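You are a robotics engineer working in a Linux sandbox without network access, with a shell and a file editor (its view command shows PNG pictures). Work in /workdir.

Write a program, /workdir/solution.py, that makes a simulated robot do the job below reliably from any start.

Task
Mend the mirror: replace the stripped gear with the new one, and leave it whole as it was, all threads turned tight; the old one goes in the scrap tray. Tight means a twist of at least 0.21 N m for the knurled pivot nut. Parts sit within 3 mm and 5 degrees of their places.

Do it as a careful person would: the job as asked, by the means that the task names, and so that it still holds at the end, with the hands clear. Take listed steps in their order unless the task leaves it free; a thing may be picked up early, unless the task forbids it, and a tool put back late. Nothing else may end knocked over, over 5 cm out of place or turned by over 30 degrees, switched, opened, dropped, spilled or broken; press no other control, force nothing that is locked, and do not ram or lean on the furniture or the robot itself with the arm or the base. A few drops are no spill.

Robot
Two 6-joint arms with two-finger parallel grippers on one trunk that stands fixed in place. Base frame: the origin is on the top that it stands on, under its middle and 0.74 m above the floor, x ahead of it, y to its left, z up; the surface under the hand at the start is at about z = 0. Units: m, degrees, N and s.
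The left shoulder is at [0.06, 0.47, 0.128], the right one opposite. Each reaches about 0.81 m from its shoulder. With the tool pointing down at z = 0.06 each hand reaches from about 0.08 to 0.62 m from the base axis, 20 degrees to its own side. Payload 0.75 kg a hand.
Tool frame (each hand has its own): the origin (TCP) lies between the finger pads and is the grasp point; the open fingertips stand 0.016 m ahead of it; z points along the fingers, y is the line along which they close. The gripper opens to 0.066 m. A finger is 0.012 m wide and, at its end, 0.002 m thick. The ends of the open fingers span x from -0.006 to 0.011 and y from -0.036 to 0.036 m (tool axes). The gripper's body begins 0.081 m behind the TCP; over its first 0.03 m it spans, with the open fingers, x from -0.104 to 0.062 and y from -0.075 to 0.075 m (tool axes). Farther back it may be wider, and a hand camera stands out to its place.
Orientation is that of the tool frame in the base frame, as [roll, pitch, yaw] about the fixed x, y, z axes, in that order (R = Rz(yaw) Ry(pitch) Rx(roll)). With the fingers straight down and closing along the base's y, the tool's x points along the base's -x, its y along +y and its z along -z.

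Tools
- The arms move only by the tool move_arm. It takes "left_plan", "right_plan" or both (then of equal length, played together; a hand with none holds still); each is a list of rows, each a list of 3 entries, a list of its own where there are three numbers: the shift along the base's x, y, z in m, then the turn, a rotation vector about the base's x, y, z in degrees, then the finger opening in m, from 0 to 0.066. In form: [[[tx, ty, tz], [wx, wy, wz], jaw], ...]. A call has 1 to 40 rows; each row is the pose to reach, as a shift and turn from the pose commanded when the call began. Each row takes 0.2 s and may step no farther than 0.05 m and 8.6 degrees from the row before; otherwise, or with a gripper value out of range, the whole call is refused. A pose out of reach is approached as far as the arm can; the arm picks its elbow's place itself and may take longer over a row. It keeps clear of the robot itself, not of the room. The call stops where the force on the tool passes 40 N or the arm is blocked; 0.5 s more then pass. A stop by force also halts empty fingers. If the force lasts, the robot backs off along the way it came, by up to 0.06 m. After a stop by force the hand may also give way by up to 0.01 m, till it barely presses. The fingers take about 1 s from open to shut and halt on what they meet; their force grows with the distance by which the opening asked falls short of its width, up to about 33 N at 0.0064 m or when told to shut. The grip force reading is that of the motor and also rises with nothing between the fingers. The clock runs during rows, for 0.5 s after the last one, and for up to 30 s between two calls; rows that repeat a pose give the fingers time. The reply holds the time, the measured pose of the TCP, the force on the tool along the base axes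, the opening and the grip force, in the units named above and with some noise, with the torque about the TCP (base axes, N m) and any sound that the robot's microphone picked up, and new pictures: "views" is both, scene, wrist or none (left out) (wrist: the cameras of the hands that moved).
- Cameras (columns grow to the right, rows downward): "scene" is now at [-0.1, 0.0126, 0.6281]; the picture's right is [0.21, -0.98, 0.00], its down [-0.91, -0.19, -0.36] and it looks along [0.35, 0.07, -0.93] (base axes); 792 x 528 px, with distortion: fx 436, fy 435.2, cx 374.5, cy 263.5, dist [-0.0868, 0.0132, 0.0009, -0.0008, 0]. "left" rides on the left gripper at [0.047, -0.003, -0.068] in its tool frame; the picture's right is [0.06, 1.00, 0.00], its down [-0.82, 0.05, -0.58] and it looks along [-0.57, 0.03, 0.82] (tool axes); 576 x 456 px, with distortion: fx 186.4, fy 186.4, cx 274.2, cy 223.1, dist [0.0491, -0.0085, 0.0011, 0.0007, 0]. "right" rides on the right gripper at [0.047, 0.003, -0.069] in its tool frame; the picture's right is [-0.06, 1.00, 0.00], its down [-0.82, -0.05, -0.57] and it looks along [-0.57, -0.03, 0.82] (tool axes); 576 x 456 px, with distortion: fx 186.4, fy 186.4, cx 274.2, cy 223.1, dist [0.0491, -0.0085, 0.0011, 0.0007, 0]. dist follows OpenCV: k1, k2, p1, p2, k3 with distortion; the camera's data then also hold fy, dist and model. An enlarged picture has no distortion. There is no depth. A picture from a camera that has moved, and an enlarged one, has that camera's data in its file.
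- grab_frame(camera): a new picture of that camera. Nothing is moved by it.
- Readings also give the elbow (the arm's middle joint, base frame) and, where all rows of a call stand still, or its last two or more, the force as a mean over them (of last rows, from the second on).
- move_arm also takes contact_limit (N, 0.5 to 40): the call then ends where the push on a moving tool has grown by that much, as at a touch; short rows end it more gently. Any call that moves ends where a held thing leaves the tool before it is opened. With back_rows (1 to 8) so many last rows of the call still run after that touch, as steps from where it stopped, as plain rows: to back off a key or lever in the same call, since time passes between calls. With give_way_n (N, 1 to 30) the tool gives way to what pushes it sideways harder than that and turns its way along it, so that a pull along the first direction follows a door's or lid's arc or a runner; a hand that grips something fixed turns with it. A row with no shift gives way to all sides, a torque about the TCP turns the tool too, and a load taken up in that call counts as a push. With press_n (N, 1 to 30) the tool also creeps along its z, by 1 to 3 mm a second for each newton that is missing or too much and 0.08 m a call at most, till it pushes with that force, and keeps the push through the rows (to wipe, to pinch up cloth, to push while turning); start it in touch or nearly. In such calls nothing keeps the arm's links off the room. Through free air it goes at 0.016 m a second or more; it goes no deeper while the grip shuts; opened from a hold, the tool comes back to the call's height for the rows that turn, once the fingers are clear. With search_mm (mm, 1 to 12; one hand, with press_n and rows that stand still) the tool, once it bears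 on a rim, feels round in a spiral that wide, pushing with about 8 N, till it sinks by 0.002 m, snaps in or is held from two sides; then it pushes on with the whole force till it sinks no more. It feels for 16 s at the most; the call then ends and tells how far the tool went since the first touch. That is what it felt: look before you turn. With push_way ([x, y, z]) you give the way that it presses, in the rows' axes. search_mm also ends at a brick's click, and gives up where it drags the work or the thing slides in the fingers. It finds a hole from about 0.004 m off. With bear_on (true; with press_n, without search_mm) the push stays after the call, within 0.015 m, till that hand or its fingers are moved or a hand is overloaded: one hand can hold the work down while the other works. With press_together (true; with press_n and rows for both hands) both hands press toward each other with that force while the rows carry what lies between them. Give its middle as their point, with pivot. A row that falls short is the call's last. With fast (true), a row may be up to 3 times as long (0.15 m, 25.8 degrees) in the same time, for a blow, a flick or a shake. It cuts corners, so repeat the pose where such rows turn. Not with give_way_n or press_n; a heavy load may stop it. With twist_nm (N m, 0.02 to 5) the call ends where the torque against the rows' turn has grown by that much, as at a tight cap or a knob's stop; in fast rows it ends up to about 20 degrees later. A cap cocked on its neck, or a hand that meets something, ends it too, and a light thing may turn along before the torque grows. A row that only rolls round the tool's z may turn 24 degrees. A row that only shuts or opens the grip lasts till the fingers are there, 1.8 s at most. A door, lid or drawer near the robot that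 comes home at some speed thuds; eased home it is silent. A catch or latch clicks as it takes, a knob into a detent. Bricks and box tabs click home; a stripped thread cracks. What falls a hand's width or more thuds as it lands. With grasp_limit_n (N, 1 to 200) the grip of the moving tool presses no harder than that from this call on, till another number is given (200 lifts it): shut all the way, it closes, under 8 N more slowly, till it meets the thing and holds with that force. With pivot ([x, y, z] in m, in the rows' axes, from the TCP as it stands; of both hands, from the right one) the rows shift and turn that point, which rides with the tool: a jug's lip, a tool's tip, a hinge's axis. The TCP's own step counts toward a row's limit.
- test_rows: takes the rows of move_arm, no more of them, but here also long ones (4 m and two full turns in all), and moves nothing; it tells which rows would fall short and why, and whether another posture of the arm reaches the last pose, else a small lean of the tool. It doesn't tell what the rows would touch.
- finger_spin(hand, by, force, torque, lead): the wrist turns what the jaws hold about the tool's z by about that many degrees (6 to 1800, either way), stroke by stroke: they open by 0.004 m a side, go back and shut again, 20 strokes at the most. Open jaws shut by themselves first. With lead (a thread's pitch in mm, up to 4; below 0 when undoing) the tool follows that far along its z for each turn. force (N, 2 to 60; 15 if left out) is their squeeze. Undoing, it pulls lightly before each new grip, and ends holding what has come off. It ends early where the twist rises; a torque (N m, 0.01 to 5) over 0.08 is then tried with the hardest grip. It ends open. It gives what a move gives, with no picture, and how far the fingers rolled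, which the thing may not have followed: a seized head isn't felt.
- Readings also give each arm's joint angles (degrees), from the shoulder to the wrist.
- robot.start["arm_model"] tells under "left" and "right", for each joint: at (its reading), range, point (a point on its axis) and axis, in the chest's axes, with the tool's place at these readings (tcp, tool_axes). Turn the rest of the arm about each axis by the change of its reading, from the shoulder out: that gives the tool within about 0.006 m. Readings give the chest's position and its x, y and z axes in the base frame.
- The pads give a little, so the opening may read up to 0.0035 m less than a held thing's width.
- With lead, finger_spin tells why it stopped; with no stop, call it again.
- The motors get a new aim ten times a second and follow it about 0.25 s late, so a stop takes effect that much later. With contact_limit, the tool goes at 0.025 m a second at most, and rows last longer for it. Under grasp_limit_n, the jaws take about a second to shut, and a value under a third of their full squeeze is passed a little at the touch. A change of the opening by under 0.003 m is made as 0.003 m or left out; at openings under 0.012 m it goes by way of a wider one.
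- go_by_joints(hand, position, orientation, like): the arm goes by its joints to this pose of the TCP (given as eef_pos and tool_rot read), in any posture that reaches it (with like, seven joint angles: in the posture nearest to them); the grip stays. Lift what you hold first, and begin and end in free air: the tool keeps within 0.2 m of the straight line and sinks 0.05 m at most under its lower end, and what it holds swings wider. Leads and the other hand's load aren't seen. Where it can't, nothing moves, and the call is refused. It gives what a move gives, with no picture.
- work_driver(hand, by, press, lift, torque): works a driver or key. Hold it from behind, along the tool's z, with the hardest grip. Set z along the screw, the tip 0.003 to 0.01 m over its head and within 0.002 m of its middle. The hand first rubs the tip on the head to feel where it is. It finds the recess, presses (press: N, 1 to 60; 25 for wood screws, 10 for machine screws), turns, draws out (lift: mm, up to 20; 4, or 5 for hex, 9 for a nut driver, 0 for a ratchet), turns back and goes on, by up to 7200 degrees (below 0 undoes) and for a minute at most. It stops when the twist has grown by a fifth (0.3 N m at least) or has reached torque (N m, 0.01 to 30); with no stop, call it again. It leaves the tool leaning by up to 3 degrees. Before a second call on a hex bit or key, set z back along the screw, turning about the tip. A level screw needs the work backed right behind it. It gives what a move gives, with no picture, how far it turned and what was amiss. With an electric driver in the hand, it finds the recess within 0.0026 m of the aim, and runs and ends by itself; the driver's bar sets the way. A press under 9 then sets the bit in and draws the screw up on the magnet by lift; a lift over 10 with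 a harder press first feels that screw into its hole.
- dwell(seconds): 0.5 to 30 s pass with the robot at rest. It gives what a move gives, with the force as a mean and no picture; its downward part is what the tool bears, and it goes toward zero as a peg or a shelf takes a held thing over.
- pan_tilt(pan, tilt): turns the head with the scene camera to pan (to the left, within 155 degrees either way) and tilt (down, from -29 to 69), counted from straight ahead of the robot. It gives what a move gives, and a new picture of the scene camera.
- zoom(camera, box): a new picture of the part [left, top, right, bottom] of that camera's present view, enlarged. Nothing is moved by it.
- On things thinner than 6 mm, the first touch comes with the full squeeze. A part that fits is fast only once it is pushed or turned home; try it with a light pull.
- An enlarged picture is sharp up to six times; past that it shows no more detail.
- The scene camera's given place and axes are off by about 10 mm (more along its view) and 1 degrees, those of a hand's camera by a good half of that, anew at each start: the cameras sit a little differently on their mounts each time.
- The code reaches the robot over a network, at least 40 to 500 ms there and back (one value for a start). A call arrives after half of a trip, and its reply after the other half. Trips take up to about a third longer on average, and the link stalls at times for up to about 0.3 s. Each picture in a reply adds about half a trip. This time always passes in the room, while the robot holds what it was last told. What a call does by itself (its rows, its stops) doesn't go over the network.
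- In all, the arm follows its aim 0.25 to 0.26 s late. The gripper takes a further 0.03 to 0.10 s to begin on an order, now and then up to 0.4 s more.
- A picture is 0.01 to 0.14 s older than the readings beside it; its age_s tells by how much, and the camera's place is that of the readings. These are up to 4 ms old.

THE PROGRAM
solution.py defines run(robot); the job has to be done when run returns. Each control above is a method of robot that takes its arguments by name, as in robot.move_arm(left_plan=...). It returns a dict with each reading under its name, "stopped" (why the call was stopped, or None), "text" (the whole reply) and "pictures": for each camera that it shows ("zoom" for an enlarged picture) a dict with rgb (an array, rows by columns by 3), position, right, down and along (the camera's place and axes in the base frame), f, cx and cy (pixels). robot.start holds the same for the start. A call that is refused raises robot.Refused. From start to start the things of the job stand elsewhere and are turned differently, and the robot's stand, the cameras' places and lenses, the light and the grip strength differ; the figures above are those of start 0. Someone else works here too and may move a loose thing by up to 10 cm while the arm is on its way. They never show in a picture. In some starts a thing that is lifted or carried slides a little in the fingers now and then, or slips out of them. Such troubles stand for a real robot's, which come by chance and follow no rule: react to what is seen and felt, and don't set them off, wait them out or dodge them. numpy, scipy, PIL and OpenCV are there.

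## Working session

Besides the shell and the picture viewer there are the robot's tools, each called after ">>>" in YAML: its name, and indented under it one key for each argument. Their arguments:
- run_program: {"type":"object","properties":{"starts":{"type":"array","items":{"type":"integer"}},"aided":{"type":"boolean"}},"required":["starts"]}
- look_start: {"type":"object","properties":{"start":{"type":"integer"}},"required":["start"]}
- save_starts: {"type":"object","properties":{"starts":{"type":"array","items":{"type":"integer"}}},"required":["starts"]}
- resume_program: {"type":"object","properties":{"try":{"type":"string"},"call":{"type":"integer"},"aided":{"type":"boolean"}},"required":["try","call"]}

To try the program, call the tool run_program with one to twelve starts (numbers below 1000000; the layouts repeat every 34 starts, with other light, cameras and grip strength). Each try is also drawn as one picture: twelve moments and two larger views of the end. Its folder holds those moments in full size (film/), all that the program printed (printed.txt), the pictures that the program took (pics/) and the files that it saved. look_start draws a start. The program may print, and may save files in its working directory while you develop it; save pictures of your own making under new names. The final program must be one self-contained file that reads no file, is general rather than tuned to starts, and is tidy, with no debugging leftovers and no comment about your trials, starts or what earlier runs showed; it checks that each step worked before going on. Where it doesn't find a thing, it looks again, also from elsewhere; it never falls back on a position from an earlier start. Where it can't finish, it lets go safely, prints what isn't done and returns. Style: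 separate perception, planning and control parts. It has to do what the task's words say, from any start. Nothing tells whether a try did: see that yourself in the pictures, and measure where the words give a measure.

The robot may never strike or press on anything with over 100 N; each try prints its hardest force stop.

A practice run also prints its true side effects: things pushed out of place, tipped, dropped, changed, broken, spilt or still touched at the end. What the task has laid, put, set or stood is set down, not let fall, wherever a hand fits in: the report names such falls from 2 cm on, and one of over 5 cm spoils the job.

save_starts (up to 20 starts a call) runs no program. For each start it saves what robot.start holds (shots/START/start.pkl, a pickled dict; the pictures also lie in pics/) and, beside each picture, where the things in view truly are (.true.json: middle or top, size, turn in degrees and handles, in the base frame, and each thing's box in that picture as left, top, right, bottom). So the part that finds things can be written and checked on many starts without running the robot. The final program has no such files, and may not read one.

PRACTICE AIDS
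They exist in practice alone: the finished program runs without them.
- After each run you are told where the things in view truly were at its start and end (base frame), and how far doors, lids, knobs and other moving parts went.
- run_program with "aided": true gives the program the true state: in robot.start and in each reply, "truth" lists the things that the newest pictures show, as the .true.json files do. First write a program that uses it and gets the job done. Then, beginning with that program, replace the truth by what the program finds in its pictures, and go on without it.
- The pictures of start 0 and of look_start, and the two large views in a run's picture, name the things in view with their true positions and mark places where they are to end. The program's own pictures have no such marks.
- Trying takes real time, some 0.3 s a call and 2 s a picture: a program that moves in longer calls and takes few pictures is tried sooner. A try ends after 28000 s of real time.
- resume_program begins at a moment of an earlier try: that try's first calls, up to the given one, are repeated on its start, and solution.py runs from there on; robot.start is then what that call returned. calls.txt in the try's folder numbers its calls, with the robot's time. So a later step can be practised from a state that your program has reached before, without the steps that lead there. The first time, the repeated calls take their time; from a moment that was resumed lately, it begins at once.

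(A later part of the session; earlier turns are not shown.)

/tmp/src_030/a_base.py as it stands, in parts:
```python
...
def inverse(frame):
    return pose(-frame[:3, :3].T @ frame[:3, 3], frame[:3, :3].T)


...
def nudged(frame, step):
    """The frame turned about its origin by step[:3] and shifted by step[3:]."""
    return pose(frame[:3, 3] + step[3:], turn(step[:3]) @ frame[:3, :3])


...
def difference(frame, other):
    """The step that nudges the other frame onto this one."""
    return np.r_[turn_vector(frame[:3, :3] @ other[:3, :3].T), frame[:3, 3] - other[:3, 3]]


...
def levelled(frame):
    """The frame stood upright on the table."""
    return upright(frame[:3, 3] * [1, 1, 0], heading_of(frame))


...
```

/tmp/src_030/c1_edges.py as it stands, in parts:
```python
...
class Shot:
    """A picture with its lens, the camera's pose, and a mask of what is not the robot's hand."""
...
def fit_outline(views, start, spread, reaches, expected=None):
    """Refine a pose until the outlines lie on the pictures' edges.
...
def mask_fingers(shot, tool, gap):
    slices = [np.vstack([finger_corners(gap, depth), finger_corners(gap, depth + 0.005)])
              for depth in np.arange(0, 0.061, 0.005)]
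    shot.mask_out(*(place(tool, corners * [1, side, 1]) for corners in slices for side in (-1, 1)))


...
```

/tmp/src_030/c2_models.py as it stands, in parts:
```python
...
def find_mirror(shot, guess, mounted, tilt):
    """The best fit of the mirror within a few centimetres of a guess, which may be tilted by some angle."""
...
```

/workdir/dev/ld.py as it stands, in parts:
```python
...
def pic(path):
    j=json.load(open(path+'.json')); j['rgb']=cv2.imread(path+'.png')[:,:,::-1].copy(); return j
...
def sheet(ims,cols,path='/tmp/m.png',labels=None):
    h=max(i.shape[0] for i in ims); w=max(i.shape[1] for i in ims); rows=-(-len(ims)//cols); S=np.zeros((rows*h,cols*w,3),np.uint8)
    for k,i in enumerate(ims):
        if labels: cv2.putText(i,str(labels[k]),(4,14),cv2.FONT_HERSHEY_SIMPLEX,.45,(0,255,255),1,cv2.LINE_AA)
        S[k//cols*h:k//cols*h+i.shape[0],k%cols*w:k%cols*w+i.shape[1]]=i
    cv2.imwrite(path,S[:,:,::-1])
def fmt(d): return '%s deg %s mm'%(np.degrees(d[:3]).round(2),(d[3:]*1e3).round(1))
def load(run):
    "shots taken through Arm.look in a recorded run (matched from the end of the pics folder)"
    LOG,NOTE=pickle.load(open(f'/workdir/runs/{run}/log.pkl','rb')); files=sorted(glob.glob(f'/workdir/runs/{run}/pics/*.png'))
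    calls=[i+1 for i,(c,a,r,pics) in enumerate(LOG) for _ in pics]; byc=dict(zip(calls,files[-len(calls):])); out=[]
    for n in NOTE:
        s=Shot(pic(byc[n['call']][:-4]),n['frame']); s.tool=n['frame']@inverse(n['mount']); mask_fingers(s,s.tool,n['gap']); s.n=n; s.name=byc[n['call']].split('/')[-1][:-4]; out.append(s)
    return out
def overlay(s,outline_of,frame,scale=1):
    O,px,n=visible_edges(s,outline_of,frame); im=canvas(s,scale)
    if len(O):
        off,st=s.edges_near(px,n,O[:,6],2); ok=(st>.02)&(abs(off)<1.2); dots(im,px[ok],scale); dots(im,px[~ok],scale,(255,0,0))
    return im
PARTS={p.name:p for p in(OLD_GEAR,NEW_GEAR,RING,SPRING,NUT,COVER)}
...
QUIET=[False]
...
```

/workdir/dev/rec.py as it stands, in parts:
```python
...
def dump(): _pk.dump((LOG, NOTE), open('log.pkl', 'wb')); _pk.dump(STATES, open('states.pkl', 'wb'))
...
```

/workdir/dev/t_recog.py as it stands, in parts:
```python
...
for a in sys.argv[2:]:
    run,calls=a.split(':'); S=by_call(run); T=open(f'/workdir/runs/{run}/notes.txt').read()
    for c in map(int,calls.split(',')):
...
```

```bash
cd /workdir && cat src/f3_fitter.py src/g_repair.py; cat dev/rec.py; cat dev/ld.py
```

```text
class Fitter:
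    """Works at the post with one hand."""

    PITCH = 0.00175
    NUT_FREE = 0.127
    NUT_OPENING = 0.042
    LIGHT_GRIP = 18
    AIMED_TWIST, LEAST_TWIST = 0.30, 0.235
    HOPS = [np.zeros(3)] + [about_z(angle) @ [0.002, 0, 0] for angle in np.array([0, 180, 60, 240, 120, 300]) * DEG]

    def __init__(self, hand, bench, lookout):
        self.hand, self.bench, self.lookout = hand, bench, lookout

    def frame_at(self, part, height):
        """A part's pose at a height on the post."""
        return self.bench.mirror @ raised(part.mounted, height - part.seat)

    @property
    def load_height(self):
        return (inverse(self.bench.mirror) @ self.hand.pose @ self.hand.grip)[2, 3]

    def sight(self, part):
        """Look down on the post with open fingers; returns the height at which the part shows on it, or None."""
        self.hand.jaw = part.opening
        return height_on_post(self.lookout.sight_post(self.hand)[-1], self.bench.mirror, part)

    # ---- Taking parts off

    def take_off(self, part):
        hand, bench = self.hand, self.bench
        height = self.sight(part) or part.seat
        frame = self.frame_at(part, height)
        tool = frame @ tool_on(part, np.pi)
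        hand.line_to(raised(tool, part.height - part.grip_height + 0.006), 0.015)
        hand.line_to(tool, 0.01)
        hand.settle(tool, 0.0008, 2)
        try:
            hand.close_on(part, frame)
        except Trouble:
            bench.lose(part)
            raise
        if part is NUT:
            self.unscrew(height, may_be_loose=NUT in bench.last_seen or height > NUT.seat)
        hand.rise(POST_TOP + 0.014 - self.load_height, 0.008)
        if self.load_height < POST_TOP:
            raise Trouble(f"the {part.name} sticks on the post")
        bench.mounted.remove(part)
        hand.see_load()

    def regrip_nut(self, roll, height, force):
        """Let go of the nut, turn the hand to a roll angle, and take the nut again."""
        hand, frame = self.hand, self.frame_at(NUT, height)
        if hand.load is not None:
            hand.let_go(self.NUT_OPENING)
        hand.roll_to(roll)
        hand.settle(frame @ tool_on(NUT, heading_of(inverse(frame) @ hand.pose)), 0.0008, 2)
        hand.close_on(NUT, frame, force)

    def nut_comes_up(self):
        """Whether the held nut follows a light pull."""
        hand, start = self.hand, self.hand.pose
        hand.line_to(raised(start, 0.006), 0.003, free=False)
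        risen = hand.pose[2, 3] - start[2, 3]
        note("pull", risen, hand.push)
        if risen < 0.0035:
            hand.relax()
        return risen >= 0.0035

    def unscrew(self, height, may_be_loose):
        """Turn the held nut back, stroke by stroke, until it can be lifted."""
        hand = self.hand
        if may_be_loose and self.nut_comes_up():
            return
        low, high = plan_strokes(hand.chain, hand.pose, self.bench.obstacles(NUT))
        for _ in range(int(12 * 2 * np.pi / (high - low))):
            self.regrip_nut(high, height, hand.FULL_GRIP)
            hand.roll_to(low)
            if hand.twist > -0.22:
                height = min(self.NUT_FREE, height + (high - low) / (2 * np.pi) * self.PITCH)
            hand.grip = inverse(hand.pose) @ self.frame_at(NUT, height)
            note("stroke", height, hand.twist, quiet=True)
            if (may_be_loose or height > self.NUT_FREE - 0.002) and self.nut_comes_up():
                return
        raise Trouble("the nut does not come off")

    # ---- Putting parts on

    def tool_for(self, height):
        """The tool's pose that has its load on the post at a height."""
        part, held = self.hand.load, inverse(self.hand.grip)
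        heading = 0.0 if part is COVER else np.pi - heading_of(held)
        return self.frame_at(part, height) @ upright([0, 0, 0], heading) @ held

    def holds_squarely(self):
        """Whether the load sits in the fingers well enough to be put on."""
        part, held = self.hand.load, inverse(self.hand.grip)
        miss = difference(held, tool_on(part, heading_of(held)))
        slack = 1.0 if part is NUT else 2.0
        note("square", miss)
        return length(miss[3:5]) < 0.002 * slack and -0.0025 < miss[5] < 0.003 * slack and tilt_of(held) < 4 * DEG * slack

    def bring_over_post(self):
        hand = self.hand
        if self.holds_squarely():
            hand.travel(self.tool_for(POST_TOP + 0.014))
            hand.see_load()
        if not self.holds_squarely():
            raise Trouble(f"the {hand.load.name} sits askew in the fingers")

    def feed_down(self, start, end):
        """Lower the load over the post to a height, trying to the sides where it is held up."""
        hand, height = self.hand, start
        for hop in self.HOPS:
            above = shifted(self.tool_for(height), hop)
            hand.line_to(above, 0.012)
            hand.settle(above, 0.0005, 4)
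            hand.feel_down(shifted(self.tool_for(end - 0.010), hop), hand.FIRM)
            note("fed", round(1e3 * (self.load_height - end), 1), hand.push, difference(hand.pose, self.tool_for(self.load_height)))
            if self.load_height < end + 0.0035:
                return
            height = self.load_height + 0.004
        raise Trouble(f"the {hand.load.name} does not go down the post")

    def put_on(self, part):
        hand, heard = self.hand, len(self.hand.link.sounds)
        if part is NUT:
            self.feed_down(POST_TOP + 0.004, self.NUT_FREE)
            self.screw_on()
        else:
            self.feed_down(0.078 if part is COVER else POST_TOP + 0.004, part.seat)
            hand.relax()
            self.bench.mounted.append(part)
        hand.let_go()
        self.withdraw(part)
        if self.sight(part) != part.seat:
            raise Trouble(f"the {part.name} is not down on its seat")
        if part is COVER and "snap" not in hand.link.sounds[heard:]:
            self.press_cover()

    def withdraw(self, part):
        """Draw the open fingers up along the post, clear of a part on it."""
        hand = self.hand
        clear = self.frame_at(part, max(POST_TOP, part.seat + part.height) + 0.012)
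        hand.line_to(clear @ tool_on(NUT, heading_of(inverse(clear) @ hand.pose)), 0.015)

    def screw_on(self):
        """Start the nut under a light push, run it down with a light grip, and tighten it.

        On the seated nut the light grip slips: the twist rises, or the hand strays from the post.
        """
        hand = self.hand
        low, high = plan_strokes(hand.chain, hand.pose, self.bench.obstacles())
        hand.roll_to(high)
        self.bench.mounted.append(NUT)
        height, idle = self.NUT_FREE, [0.04] * 3
        hand.relax()
        while height > NUT.seat - 3 * self.PITCH:
            self.regrip_nut(low, max(height, NUT.seat), self.LIGHT_GRIP)
            centred = hand.pose
            steps = 1 if height > NUT.seat + 2 * self.PITCH else int(np.ceil((high - low) / (44 * DEG)))
            for _ in range(steps):
                hand.roll_by((high - low) / steps)
                height -= (high - low) / steps / (2 * np.pi) * self.PITCH
                note("run", height, hand.twist, length((hand.pose - centred)[:2, 3]))
                if hand.twist > np.median(idle) + 0.09 or length((hand.pose - centred)[:2, 3]) > 0.003:
                    if self.tighten(low, max(height, NUT.seat), np.median(idle)):
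                        return
                    break
                idle.append(hand.twist)
        raise Trouble("the nut does not get tight")

    def tighten(self, roll, height, idle):
        """Turn the nut on in small steps with the full grip; returns whether it took the twist that makes it tight."""
        hand, peak, held = self.hand, 0.0, 0.0
        self.regrip_nut(roll, height, hand.FULL_GRIP)
        for step in range(16):
            hand.roll_by(2 * DEG)
            peak = max(peak, hand.twist - idle)
            if hand.twist - idle > self.LEAST_TWIST:
                held = max(held, hand.steady_twist() - idle)
            note("tighten", hand.twist - idle, held, float(idle))
            if held > self.AIMED_TWIST or (step > 2 and peak < 0.1):
                break
        return held > self.LEAST_TWIST

    def press_cover(self):
        """Press on the cover with the fingertips until it snaps home."""
        hand, heard = self.hand, len(self.hand.link.sounds)
        hand.jaw = 0.016
        for along in (0.004, 0.028, -0.020):
            top = self.frame_at(COVER, COVER.seat) @ hanging([along, 0, COVER.height + TIP_AHEAD], np.pi)
            hand.line_to(raised(top, 0.008))
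            for depth in np.arange(0.0, 0.024, 0.002):
                hand.lower_to(raised(top, -depth))
                if "snap" in hand.link.sounds[heard:] or hand.push > 32:
                    break
            note("pressed", float(depth), hand.push)
            hand.line_to(raised(top, 0.008), 0.006)
            if "snap" in hand.link.sounds[heard:] and self.sight(COVER) == COVER.seat:
                return
        raise Trouble("the cover does not snap home")


class Repair:
    """The steps of the repair. Each picks up from wherever a failed attempt has left things."""

    ATTEMPTS = 8

    def __init__(self, robot):
        self.link, self.bench = Link(robot), Bench()
        self.hands = [Hand(self.link, name, self.bench) for name in ("left", "right")]
        self.hands[0].partner, self.hands[1].partner = self.hands[::-1]
        self.lookout = Lookout(self.link, self.bench, self.hands)
        self.porter = Porter(self.bench, self.lookout)
        self.fitter = None

    def steps(self):
        yield "look over the bench", self.get_ready
        for part in (COVER, NUT, SPRING, RING, OLD_GEAR):
            yield f"take off the {part.name}", partial(self.remove, part)
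        for part in (NEW_GEAR, RING, SPRING, NUT, COVER):
            yield f"put on the {part.name}", partial(self.install, part)
        yield "lay the stripped gear in the scrap tray", self.scrap
        yield "clear the hands", self.stand_clear

    def get_ready(self):
        if self.fitter is None:
            for hand in self.hands:
                hand.calibrate_camera()
            self.lookout.survey()
            hand = min(self.hands, key=lambda hand: place(inverse(self.bench.mirror), hand.chain.shoulder)[0])
            self.fitter = Fitter(hand, self.bench, self.lookout)
        self.lookout.calibrate(self.fitter.hand, at_post=True)
        if not self.lookout.search_table(NEW_GEAR):
            raise Trouble("the new gear is not to be found")

    def locate(self, part):
        """Make sure that a part's whereabouts are known; one that fell may have come down on the mirror."""
        bench = self.bench
        if part in bench.mounted or part in bench.lying or any(hand.load is part for hand in self.hands):
            return
        searches = [partial(self.lookout.search_mirror, self.fitter.hand), self.lookout.search_table]
        off_post = (bench.last_seen[part] - bench.mirror)[:3, 3]
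        if length(off_post[:2]) > 0.06 + 0.6 * off_post[2]:
            searches.reverse()
        if not any(search(part) for search in searches):
            raise Trouble(f"the {part.name} is not to be found")

    def remove(self, part):
        hand, bench = self.fitter.hand, self.bench
        self.locate(part)
        if part in bench.mounted:
            self.fitter.take_off(part)
        elif part in bench.lying and bench.over_drive(bench.lying[part]):
            self.porter.fetch(hand, part, ANY_LEAN)
        if hand.load is part:
            self.porter.park(hand, self.scrapper if part is OLD_GEAR else None, ANY_LEAN, or_anywhere=True)

    @property
    def scrapper(self):
        """The hand on the tray's side."""
        if self.bench.tray is None:
            return self.fitter.hand.partner
        return min(self.hands, key=lambda hand: length(hand.chain.shoulder - self.bench.tray[:3, 3]))

    def scrap(self):
        hand = self.scrapper
        self.locate(OLD_GEAR)
        if OLD_GEAR in self.bench.lying and self.bench.in_tray(self.bench.lying[OLD_GEAR]):
            return
        if hand.load is None:
            self.porter.fetch(hand, OLD_GEAR, ANY_LEAN)
        self.porter.lay_in_tray(hand)

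    def install(self, part):
        hand, bench = self.fitter.hand, self.bench
        if hand.load is not None and not (hand.load is part and self.fitter.holds_squarely()):
            self.porter.park(hand, hand)
        for other in (COVER, part):
            self.locate(other)
        if part in bench.mounted:
            self.fitter.take_off(part)
        if hand.load is None:
            self.porter.fetch(hand, part)
        self.fitter.bring_over_post()
        self.fitter.put_on(part)

    def stand_clear(self):
        for hand in self.hands:
            hand.rest()

    def back_off(self):
        """Draw the hands straight up from whatever they were at; a part that is on the post stays there."""
        for hand in self.hands:
            if not hand.resting:
                hand.anchor()
                if hand.load in self.bench.mounted:
                    hand.let_go()
                over_post = length((hand.pose - self.bench.mirror)[:2, 3]) < 0.05
                hand.rise(max(0.0, (0.22 if over_post else 0.12) - hand.pose[2, 3]))

    def attempt(self, step):
        for attempts_left in reversed(range(self.ATTEMPTS)):
            try:
                if attempts_left < self.ATTEMPTS - 1 and self.bench.mirror is not None:
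                    self.back_off()
                return step()
            except Trouble as trouble:
                note("TROUBLE", trouble)
                if not attempts_left:
                    raise

    def give_up(self):
        """Set down what the hands hold, and take them out of the way."""
        if self.bench.mirror is None:
            return
        with suppress(Trouble):
            self.back_off()
        for hand in self.hands:
            with suppress(Trouble):
                if hand.load is not None:
                    self.porter.park(hand)
                hand.rest()

    def carry_out(self):
        steps = list(self.steps())
        for index, (name, step) in enumerate(steps):
            mark(self, name, index)
            try:
                self.attempt(step)
            except Trouble as trouble:
                self.give_up()
                print(f"Stopped: {trouble}. Not done: {'; '.join(name for name, _ in steps[index:])}.")
                return
        print("The mirror is mended, and the stripped gear lies in the scrap tray.")


def run(robot):
    Repair(robot).carry_out()


# ---------------- dev recording ----------------
import pickle as _pk, base64 as _b64
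np.set_printoptions(precision=4, suppress=True, linewidth=200)
LOG = []; NOTE = []; STATES = {}; TAG = ['']; BASE = [0]
_call = Link.call
def _logged(self, control, **a):
    r = _call(self, control, **a)
    LOG.append((control, a, {k: v for k, v in r.items() if k not in ('pictures', 'text')}, list(r.get('pictures', {}) or {})))
    for k in r:
        if 'out of reach' in k or 'fall short' in k: note('SHORT', control, str(r[k])[:110])
    if r.get('stopped'): note('STOP', str(r['stopped'])[:150])
    if r.get('heard'): note('SOUND', r['heard'])
    return r
Link.call = _logged
_look = Arm.look
def _looked(self, *a, **k):
    s = _look(self, *a, **k); s.call = len(LOG)
    NOTE.append(dict(call=len(LOG), arm=self.name, frame=s.frame.copy(), mount=self.mount.copy(), given=self.given_mount.copy(), gap=self.gap, offsets=self.offsets.copy(), tag=TAG[0], truth=self.link.readings.get('truth'),
        load=self.load and self.load.name, grip=None if self.load is None else self.grip.copy(), mirror=self.bench.mirror, mounted=[p.name for p in self.bench.mounted], lying={p.name: f for p, f in self.bench.lying.items()}))
    return s
Arm.look = _looked
def dump(): _pk.dump((LOG, NOTE), open('log.pkl', 'wb')); _pk.dump(STATES, open('states.pkl', 'wb'))
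def fmt(d): return '%s deg %s mm' % (np.degrees(d[:3]).round(1), (d[3:] * 1e3).round(1))
def truth(link, name):
    for r in [link.robot.start] + [l[2] for l in LOG][::-1][:0]:
        pass
    for r in [l[2] for l in LOG][::-1] + [link.robot.start]:
        for t in r.get('truth') or []:
            if t['name'].endswith(name): return t
FULL = []
def note(*a, quiet=False):
    out = []; a = list(a)
    while a:
        x = a.pop(0)
        if isinstance(x, Fit): out.append('%.2f/%d' % (x.support, x.seen)); out.append(fmt(difference(x.frame, a.pop(0))) if a else '')
        elif isinstance(x, np.ndarray) and x.shape == (6,): out.append(fmt(x))
        elif isinstance(x, float): out.append('%.4f' % x)
        else: out.append(str(x))
    line = '[%d] ' % (len(LOG) + BASE[0]) + ' '.join(out); FULL.append(line)
    if out[0] == 'TROUBLE': print(TAG[0], line)
_PARTS = {p.name: p for p in (OLD_GEAR, NEW_GEAR, RING, SPRING, NUT, COVER)}
_KEYS = ('aim', 'jaw', 'offsets', 'sag', 'mount', 'grip', 'anchored', 'resting', 'calibrated')
def mark(job, tag, index=0):
    b = job.bench; TAG[0] = tag; FULL.append('== %s call %d t %s' % (tag, len(LOG) + BASE[0], job.link.readings['clock']))
    if job.fitter is None: return
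    STATES[len(LOG) + BASE[0]] = _pk.dumps(dict(index=index, fitter=job.fitter.hand.name, mirror=b.mirror, tray=b.tray, clutter=[(s.frame, s.half, s.round, s.bevel) for s in b.clutter], table=b.table.astype(np.int8),
        mounted=[p.name for p in b.mounted], lying={p.name: f for p, f in b.lying.items()},
        hands=[dict({k: getattr(h, k) for k in _KEYS}, load=h.load and h.load.name) for h in job.hands]))
def restore(job, call, text):
    d = _pk.loads(_b64.b64decode(text)); b = job.bench; BASE[0] = call
    b.mirror, b.tray, b.clutter, b.table = d['mirror'], d['tray'], [Solid(*s) for s in d['clutter']], d['table'].astype(int)
    b.mounted = [_PARTS[n] for n in d['mounted']]; b.lying = {_PARTS[n]: f for n, f in d['lying'].items()}
    for h, s in zip(job.hands, d['hands']):
        h.__dict__.update(s); h.load = s['load'] and _PARTS[s['load']]
        if h.name == d['fitter']: job.fitter = Fitter(h, b, job.lookout)
    return d['index']
def run(robot):
    job = Repair(robot)
    try:
        if 'RESUME' in globals():
            index = restore(job, *RESUME); steps = list(job.steps()); job.steps = lambda: steps[index:globals().get('UNTIL')]
        job.carry_out()
    finally:
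        dump(); open('notes.txt', 'w').write('\n'.join(FULL) + '\n')
"""load src modules into one namespace + dev helpers"""
import glob,json,pickle,sys,time
for _f in sorted(glob.glob('/workdir/src/*.py')): exec(compile(open(_f).read(),_f,'exec'))
np.set_printoptions(precision=4,suppress=True,linewidth=180)
def pic(path):
    j=json.load(open(path+'.json')); j['rgb']=cv2.imread(path+'.png')[:,:,::-1].copy(); return j
def rpy(v): return Rotation.from_euler('xyz',v,degrees=True).as_matrix()
def canvas(shot,scale=1,gamma=.7):
    im=(255*(shot.rgb/255.)**gamma).astype(np.uint8); im[~shot.free]=im[~shot.free]//2+np.array([60,0,60],np.uint8)
    return cv2.resize(im,None,fx=scale,fy=scale,interpolation=cv2.INTER_CUBIC)
def dots(im,px,scale=1,col=(0,255,0),r=1):
    for p in px:
        if abs(p).max()<5000: cv2.circle(im,tuple(np.round(((p+.5)*scale-.5)*16).astype(int).tolist()),int(16*r),col,-1,cv2.LINE_AA,4)
    return im
def sheet(ims,cols,path='/tmp/m.png',labels=None):
    h=max(i.shape[0] for i in ims); w=max(i.shape[1] for i in ims); rows=-(-len(ims)//cols); S=np.zeros((rows*h,cols*w,3),np.uint8)
    for k,i in enumerate(ims):
        if labels: cv2.putText(i,str(labels[k]),(4,14),cv2.FONT_HERSHEY_SIMPLEX,.45,(0,255,255),1,cv2.LINE_AA)
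        S[k//cols*h:k//cols*h+i.shape[0],k%cols*w:k%cols*w+i.shape[1]]=i
    cv2.imwrite(path,S[:,:,::-1])
def fmt(d): return '%s deg %s mm'%(np.degrees(d[:3]).round(2),(d[3:]*1e3).round(1))
def load(run):
    "shots taken through Arm.look in a recorded run (matched from the end of the pics folder)"
    LOG,NOTE=pickle.load(open(f'/workdir/runs/{run}/log.pkl','rb')); files=sorted(glob.glob(f'/workdir/runs/{run}/pics/*.png'))
    calls=[i+1 for i,(c,a,r,pics) in enumerate(LOG) for _ in pics]; byc=dict(zip(calls,files[-len(calls):])); out=[]
    for n in NOTE:
        s=Shot(pic(byc[n['call']][:-4]),n['frame']); s.tool=n['frame']@inverse(n['mount']); mask_fingers(s,s.tool,n['gap']); s.n=n; s.name=byc[n['call']].split('/')[-1][:-4]; out.append(s)
    return out
def overlay(s,outline_of,frame,scale=1):
    O,px,n=visible_edges(s,outline_of,frame); im=canvas(s,scale)
    if len(O):
        off,st=s.edges_near(px,n,O[:,6],2); ok=(st>.02)&(abs(off)<1.2); dots(im,px[ok],scale); dots(im,px[~ok],scale,(255,0,0))
    return im
PARTS={p.name:p for p in(OLD_GEAR,NEW_GEAR,RING,SPRING,NUT,COVER)}
def by_call(run,base=0): return {s.n['call']+base:s for s in load(run)}
QUIET=[False]
def note(*a,quiet=False):
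    if not QUIET[0] and not quiet: print('  ',*[('%.2f/%d'%(x.support,x.seen) if isinstance(x,Fit) else '' if isinstance(x,np.ndarray) else '%.4f'%x if isinstance(x,float) else x) for x in a],end='')
```

```bash
cd /workdir; ls runs | tr '\n' ' ' | fold -w 200; echo; grep -H "find mirror" runs/02[5-9]_*/notes.txt runs/030_*/notes.txt | sed 's/runs\///; s/\/notes.txt//' | cut -c1-150 | awk '{k=$1; sub(/:.*/,"",k); c[k]++; if(c[k]>1) print}'
```

```text
002_start0 003_start0 004_start0 005_start0 006_start0 007_start0 008_start0 009_start0 010_start0 011_start0 012_start0 012_start4 013_start0 013_start5 014_start0 015_start0 016_start0 017_start0 01
7_start4 018_start0 019_start0 020_start0 021_start0 022_start0 023_start12 023_start14 023_start5 023_start8 024_start5 025_start1 025_start10 025_start11 025_start13 025_start15 025_start2 025_start
3 025_start4 025_start5 025_start6 025_start7 025_start9 026_start34 026_start35 026_start36 026_start39 026_start40 026_start44 026_start45 026_start46 026_start50 026_start51 026_start52 026_start53
 027_start10 027_start11 027_start12 027_start14 027_start16 027_start17 027_start18 027_start19 027_start37 027_start42 027_start52 027_start9 028_start35 028_start36 028_start38 028_start39 028_star
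t40 028_start41 028_start43 028_start44 028_start46 028_start47 028_start49 028_start86 029_start0 029_start10 029_start16 029_start3 029_start40 029_start5 030_start40 030_start46 030_start68 030_sta
rt69 030_start70 030_start71 030_start72 030_start73 030_start75 030_start76 030_start77 030_start78 
025_start1:[471] find mirror right 0.80/186 [-0.6 -0.   4.2] deg [-15.8 -18.7  -3. ] mm
025_start13:[440] find mirror right 0.82/174 [-3.1  2.7  2.4] deg [ -7.3 -34.4  -2.7] mm
025_start15:[477] find mirror right 0.78/139 [ 1.2 -0.5 -0.2] deg [-3.3  3.7  3.4] mm
025_start2:[524] find mirror right 0.78/149 [-1.8 -0.5 -1. ] deg [  5.5 -13.7  -4.4] mm
025_start3:[468] find mirror right 0.83/151 [ 0.5  0.2 -3.3] deg [8.9 7.7 2.1] mm
025_start4:[455] find mirror right 0.78/121 [-2.7 -1.2 -0.9] deg [ 21.8 -21.  -11. ] mm
025_start5:[468] find mirror left 0.81/183 [ 1.7 -0.1 -3.2] deg [-11.3  18.7  -9.8] mm
025_start6:[596] find mirror left 0.74/198 [ 3.2 -1.1 -1.1] deg [  4.   18.5 -20.2] mm
025_start7:[488] find mirror right 0.81/155 [1.9 1.7 0.1] deg [-17.3   4.5   9.3] mm
025_start9:[493] find mirror right 0.75/140 [-1.1  2.  -1.7] deg [ 11.7 -14.5   1.1] mm
026_start34:[146] find mirror right 0.91/222 [-3.4 -0.7  3.6] deg [-10.6 -36.3  -8.9] mm
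026_start36:[125] find mirror right 0.94/214 [-1.4 -0.  -0.4] deg [  4.6 -11.9  -3.2] mm
026_start39:[131] find mirror left 0.61/215 [ 0.3  0.6 -2.2] deg [-5.1 43.3 -4.8] mm
026_start40:[150] find mirror left 0.75/194 [ 3.1 -1.7 -0.2] deg [  8.9  29.8 -12.1] mm
026_start45:[123] find mirror left 0.69/222 [ 0.1 -0.1 -0.6] deg [  1.6  -1.5 -26.5] mm
026_start46:[206] find mirror right 0.69/232 [ 1.2 -4.8 -3.6] deg [  2.   27.5 -21.5] mm
026_start50:[135] find mirror left 0.85/222 [1.  0.3 1.1] deg [1.2 6.5 1.5] mm
026_start51:[149] find mirror left 0.72/196 [-2.3 -1.4  2.3] deg [ 12.3  -6.3 -11.5] mm
026_start53:[149] find mirror left 0.60/205 [ 1.   0.1 -2.5] deg [-29.2  19.7  -4.4] mm
027_start10:[538] find mirror left 0.62/258 [6.3 1.7 1.7] deg [ -3.2  13.3 -22.9] mm
027_start11:[165] find mirror left 0.84/222 [ 1.2 -1.4 -0.3] deg [ 7.5 12.9 -5.1] mm
027_start12:[615] find mirror right 0.63/174 [-4.  -0.3 -1.9] deg [ 7.9  1.8 -1.4] mm
027_start14:[641] find mirror left 0.80/196 [ 0.  -0.5  2.6] deg [16.6 -0.7 -1.8] mm
027_start16:[508] find mirror left 0.70/181 [-0.2  0.6  1.9] deg [-0.6  1.1  0.2] mm
027_start17:[490] find mirror left 0.77/198 [-0.3  0.5  1.9] deg [ 0.5 -8.3 -7.2] mm
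027_start19:[577] find mirror left 0.58/173 [ 1.8  0.6 -3.7] deg [-32.3  17.   -2.9] mm
027_start37:[561] find mirror right 0.82/197 [ 0.5  0.2 -3.8] deg [9.2 6.5 2.3] mm
028_start35:[481] find mirror right 0.84/196 [-0.6 -0.1  4.3] deg [-10.3 -18.1  -3.4] mm
028_start36:[502] find mirror right 0.82/228 [-1.6 -0.2 -0.6] deg [  5.7 -11.9  -5.7] mm
028_start38:[468] find mirror right 0.83/197 [-2.5 -1.3 -0.9] deg [ 17.6 -16.2 -10.7] mm
028_start39:[479] find mirror left 0.72/181 [ 2.  -0.  -2.9] deg [-15.5  13.8 -18.8] mm
028_start41:[486] find mirror right 0.68/186 [-3.1 -0.6  1.6] deg [-15.6   2.2   3.9] mm
028_start43:[508] find mirror right 0.78/198 [-1.   1.9 -2.8] deg [  5.1 -13.2   0.6] mm
028_start44:[512] find mirror left 0.77/204 [ 1.8 -1.4  3. ] deg [  4.8  10.2 -12. ] mm
028_start47:[463] find mirror right 0.85/198 [-2.9  2.6  1.4] deg [-11.3 -33.8  -2.1] mm
028_start49:[484] find mirror right 0.80/225 [ 1.4 -0.4 -0.5] deg [-1.   2.1  1.4] mm
028_start86:[472] find mirror right 0.78/197 [-0.9  2.6  1.2] deg [-12.7 -14.4   1.1] mm
029_start10:[203] find mirror left 0.79/261 [ 3.2 -1.7  2.5] deg [ 6.  12.7 -9.7] mm
029_start3:[62] find mirror right 0.86/241 [ 0.2 -0.3 -3.7] deg [6.1 6.3 3.8] mm
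029_start5:[211] find mirror left 0.63/224 [ 1.6  1.9 -3.2] deg [-18.9  18.9 -21.4] mm
030_start40:[526] find mirror left 0.78/199 [ 2.7 -0.5 -0.2] deg [  1.9  22.9 -18.5] mm
030_start46:[466] find mirror right 0.65/179 [ 1.1 -0.4 -3.7] deg [ 5.8  7.7 -1.2] mm
030_start68:[456] find mirror right 0.82/197 [-3.  -0.2  3.7] deg [ -8.1 -36.9 -10.6] mm
030_start69:[477] find mirror right 0.82/198 [-0.7 -0.1  3.9] deg [ -8.6 -19.2  -4.7] mm
030_start70:[512] find mirror right 0.81/225 [-1.6 -0.3 -1.7] deg [ -1.  -11.5  -6. ] mm
030_start71:[449] find mirror right 0.84/198 [ 0.5  0.3 -3. ] deg [10.7  8.4  1.8] mm
030_start72:[474] find mirror right 0.81/197 [-2.6 -1.3 -1.4] deg [ 14.9 -19.4 -11.7] mm
030_start73:[435] find mirror left 0.55/175 [-0.2 -0.  -2.2] deg [-1.9 40.7 -4.9] mm
030_start75:[466] find mirror right 0.69/199 [ 2.   1.4 -0.1] deg [-22.7  16.3  -0.9] mm
030_start76:[471] find mirror right 0.78/196 [-0.3 -3.3  2.3] deg [  9.4   2.6 -11.8] mm
030_start77:[189] find mirror right 0.87/265 [-1.5  1.4 -2.3] deg [ 10.5 -13.4   0.9] mm
030_start78:[468] find mirror left 0.61/203 [ 2.3 -1.9  2.3] deg [ -0.3   3.  -24. ] mm
```

```bash
cd /workdir && cat > dev/t_fm.py <<'EOF'
"""collect the recorded 'find mirror' views -> /tmp/fm.pkl ; views() gives (name, shot, known, mounted, first)"""
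import re,os
exec(open('/workdir/dev/ld.py').read())
QUIET[0]=True
def one(run,call):
    LOG,NOTE=pickle.load(open(f'/workdir/runs/{run}/log.pkl','rb')); files=sorted(glob.glob(f'/workdir/runs/{run}/pics/*.png'))
    calls=[i+1 for i,(c,a,r,pics) in enumerate(LOG) for _ in pics]; byc=dict(zip(calls,files[-len(calls):]))
    n=[n for n in NOTE if n['call']==call][0]
    return byc[call][:-4],n
def shot_of(path,n):
    s=Shot(pic(path),n['frame']); mask_fingers(s,n['frame']@inverse(n['mount']),n['gap']); return s
if not os.path.exists('/tmp/fm.pkl'):
    out=[]
    for f in sorted(glob.glob('/workdir/runs/02[5-9]_*/notes.txt')+glob.glob('/workdir/runs/03*/notes.txt')):
        run=f.split('/')[-2]
        for k,m in enumerate(re.finditer(r'\[(\d+)\] find mirror (\w+) ([\d.]+)',open(f).read())):
            try: out.append((run,int(m[1]),k,float(m[3]),*one(run,int(m[1]))))
            except Exception as e: print(run,e)
    pickle.dump(out,open('/tmp/fm.pkl','wb'))
def views(first=False):
    for run,call,k,sup,path,n in pickle.load(open('/tmp/fm.pkl','rb')):
        if (k==0)==first: yield f'{run}:{call}',shot_of(path,n),levelled(n['mirror']),[PARTS[p] for p in n['mounted']],sup
EOF
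cat > /tmp/t1.py <<'EOF'
exec(open('/workdir/dev/t_fm.py').read())
rng=np.random.default_rng(0); res={}
part=int(sys.argv[1])
for i,(name,s,known,mounted,sup) in enumerate(views()):
    if i%2!=part: continue
    t=time.time(); f=find_mirror(s,known,mounted,0.03); t1=time.time()-t
    oo=partial(mirror_outline,mounted=mounted); best=f
    for k in range(40):
        st=nudged(best.frame,rng.normal(size=6)*[.025,.025,.02,.006,.006,.008]*rng.choice([.4,1.]))
        g=fit_outline([(s,oo)],st,[.03,.03,.03,.015,.015,.015],(14,10,7,5,3,2,2))
        if g.support>best.support: best=g
    res[name]=(f,best)
    print(name,'%.2f -> %.2f  %.1fs'%(f.support,best.support,t1),fmt(difference(best.frame,f.frame)),flush=True)
pickle.dump({k:(a.frame,a.support,b.frame,b.support) for k,(a,b) in res.items()},open(f'/tmp/fm_best{part}.pkl','wb'))
EOF
python3 dev/t_fm.py; (OMP_NUM_THREADS=1 python3 /tmp/t1.py 0 > /tmp/o0.txt &  OMP_NUM_THREADS=1 python3 /tmp/t1.py 1 > /tmp/o1.txt; wait); cat /tmp/o0.txt /tmp/o1.txt | sort
```

```text
025_start13:440 0.82 -> 0.82  2.7s [0. 0. 0.] deg [0. 0. 0.] mm
025_start15:477 0.78 -> 0.78  3.1s [0. 0. 0.] deg [0. 0. 0.] mm
025_start1:471 0.80 -> 0.81  2.7s [ 0.04 -0.02 -0.01] deg [ 0.  0. -0.] mm
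025_start2:524 0.78 -> 0.79  3.2s [-0.    0.03  0.  ] deg [-0. -0.  0.] mm
025_start3:468 0.83 -> 0.83  2.6s [0. 0. 0.] deg [0. 0. 0.] mm
025_start4:455 0.78 -> 0.80  2.5s [-2.8  -0.73  1.18] deg [-1.  -2.4 -3.2] mm
025_start5:468 0.81 -> 0.81  2.5s [0. 0. 0.] deg [0. 0. 0.] mm
025_start6:596 0.74 -> 0.79  2.5s [-1.44 -0.68  0.4 ] deg [6.4 7.3 6.8] mm
025_start7:488 0.81 -> 0.81  2.5s [0. 0. 0.] deg [0. 0. 0.] mm
025_start9:493 0.75 -> 0.75  2.4s [0. 0. 0.] deg [0. 0. 0.] mm
026_start34:146 0.91 -> 0.91  3.0s [0. 0. 0.] deg [0. 0. 0.] mm
026_start36:125 0.94 -> 0.94  4.0s [0. 0. 0.] deg [0. 0. 0.] mm
026_start39:131 0.61 -> 0.62  2.9s [-0.94  2.89  0.28] deg [-8.8 -3.4 -3. ] mm
026_start40:150 0.75 -> 0.79  2.7s [ 0.93  0.28 -0.2 ] deg [0.5 1.4 1.9] mm
026_start45:123 0.69 -> 0.70  3.1s [ 1.36 -0.65 -0.56] deg [-2.1  1.2 10.8] mm
026_start46:206 0.69 -> 0.72  3.0s [ 3.68  3.23 -0.81] deg [ -3.8  12.4 -11.6] mm
026_start50:135 0.85 -> 0.85  3.1s [0. 0. 0.] deg [0. 0. 0.] mm
026_start51:149 0.72 -> 0.72  2.8s [0. 0. 0.] deg [0. 0. 0.] mm
026_start53:149 0.60 -> 0.65  2.8s [-0.66  0.35  0.08] deg [-2.4 -9.  -6.3] mm
027_start10:538 0.62 -> 0.65  3.2s [ 0.54  0.55 -0.18] deg [0.7 2.  3.5] mm
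027_start11:165 0.84 -> 0.84  3.1s [0. 0. 0.] deg [0. 0. 0.] mm
027_start12:615 0.63 -> 0.63  2.5s [ 0.04 -0.09 -0.02] deg [ 0.   0.1 -0.2] mm
027_start14:641 0.80 -> 0.80  2.6s [0. 0. 0.] deg [0. 0. 0.] mm
027_start16:508 0.70 -> 0.70  2.7s [0. 0. 0.] deg [0. 0. 0.] mm
027_start17:490 0.77 -> 0.77  2.6s [0. 0. 0.] deg [0. 0. 0.] mm
027_start19:577 0.58 -> 0.61  2.6s [-2.11  0.7   0.71] deg [ 0.8 -2.9  4.2] mm
027_start37:561 0.82 -> 0.83  2.6s [-0.   -0.01 -0.01] deg [-0.  0. -0.] mm
028_start35:481 0.84 -> 0.84  2.5s [0. 0. 0.] deg [0. 0. 0.] mm
028_start36:502 0.82 -> 0.82  3.1s [0. 0. 0.] deg [0. 0. 0.] mm
028_start38:468 0.83 -> 0.83  2.5s [-0.   -0.04 -0.01] deg [-0.   0.1 -0.1] mm
028_start39:479 0.72 -> 0.72  2.5s [0. 0. 0.] deg [0. 0. 0.] mm
028_start41:486 0.68 -> 0.83  2.7s [ 5.07  2.03 -1.71] deg [0.9 4.5 4.9] mm
028_start43:508 0.78 -> 0.78  2.4s [0. 0. 0.] deg [0. 0. 0.] mm
028_start44:512 0.77 -> 0.77  2.8s [0. 0. 0.] deg [0. 0. 0.] mm
028_start47:463 0.85 -> 0.85  2.6s [0. 0. 0.] deg [0. 0. 0.] mm
028_start49:484 0.80 -> 0.80  3.1s [0. 0. 0.] deg [0. 0. 0.] mm
028_start86:472 0.78 -> 0.78  2.6s [-0.02  0.04  0.01] deg [ 0.  -0.1  0.1] mm
029_start10:203 0.79 -> 0.79  3.1s [0. 0. 0.] deg [0. 0. 0.] mm
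029_start3:62 0.86 -> 0.86  2.9s [0. 0. 0.] deg [0. 0. 0.] mm
029_start5:211 0.63 -> 0.67  2.9s [-1.72 -0.53  0.42] deg [ -1.1 -11.8  -3.6] mm
030_start40:526 0.78 -> 0.78  2.4s [0. 0. 0.] deg [0. 0. 0.] mm
030_start46:466 0.65 -> 0.65  2.5s [-0.1  -0.04  0.01] deg [-0.   0.  -0.1] mm
030_start68:456 0.82 -> 0.82  2.6s [0. 0. 0.] deg [0. 0. 0.] mm
030_start69:477 0.82 -> 0.82  2.4s [0. 0. 0.] deg [0. 0. 0.] mm
030_start70:512 0.81 -> 0.81  3.1s [-0.01 -0.09  0.  ] deg [ 0. -0. -0.] mm
030_start71:449 0.84 -> 0.84  2.5s [0. 0. 0.] deg [0. 0. 0.] mm
030_start72:474 0.81 -> 0.81  2.5s [0. 0. 0.] deg [0. 0. 0.] mm
030_start73:435 0.55 -> 0.55  2.3s [0. 0. 0.] deg [0. 0. 0.] mm
030_start75:466 0.69 -> 0.81  2.6s [-0.03  0.11 -0.02] deg [  8.8 -10.4   9.1] mm
030_start76:471 0.78 -> 0.78  2.3s [0. 0. 0.] deg [0. 0. 0.] mm
030_start77:189 0.87 -> 0.87  3.3s [-0.05 -0.    0.01] deg [ 0.  -0.1  0.1] mm
030_start78:468 0.61 -> 0.65  2.6s [-0.62  0.41  0.24] deg [ 8.3  9.  11.8] mm
```

```bash
cd /workdir && cat > /tmp/t2.py <<'EOF'
exec(open('/workdir/dev/t_fm.py').read())
B={**pickle.load(open('/tmp/fm_best0.pkl','rb')),**pickle.load(open('/tmp/fm_best1.pkl','rb'))}
want=sys.argv[1:]; ims=[];L=[]
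for name,s,known,mounted,sup in views():
    if name.split(':')[0] in want:
        ims.append(overlay(s,partial(mirror_outline,mounted=mounted),B[name][2])); L.append('%s %.2f'%(name,B[name][3]))
sheet(ims,3,labels=L)
EOF
python3 /tmp/t2.py 030_start78 030_start73 027_start19 026_start39 030_start46 030_start71 029_start5 027_start10 026_start45
```

```text
(no output)
```

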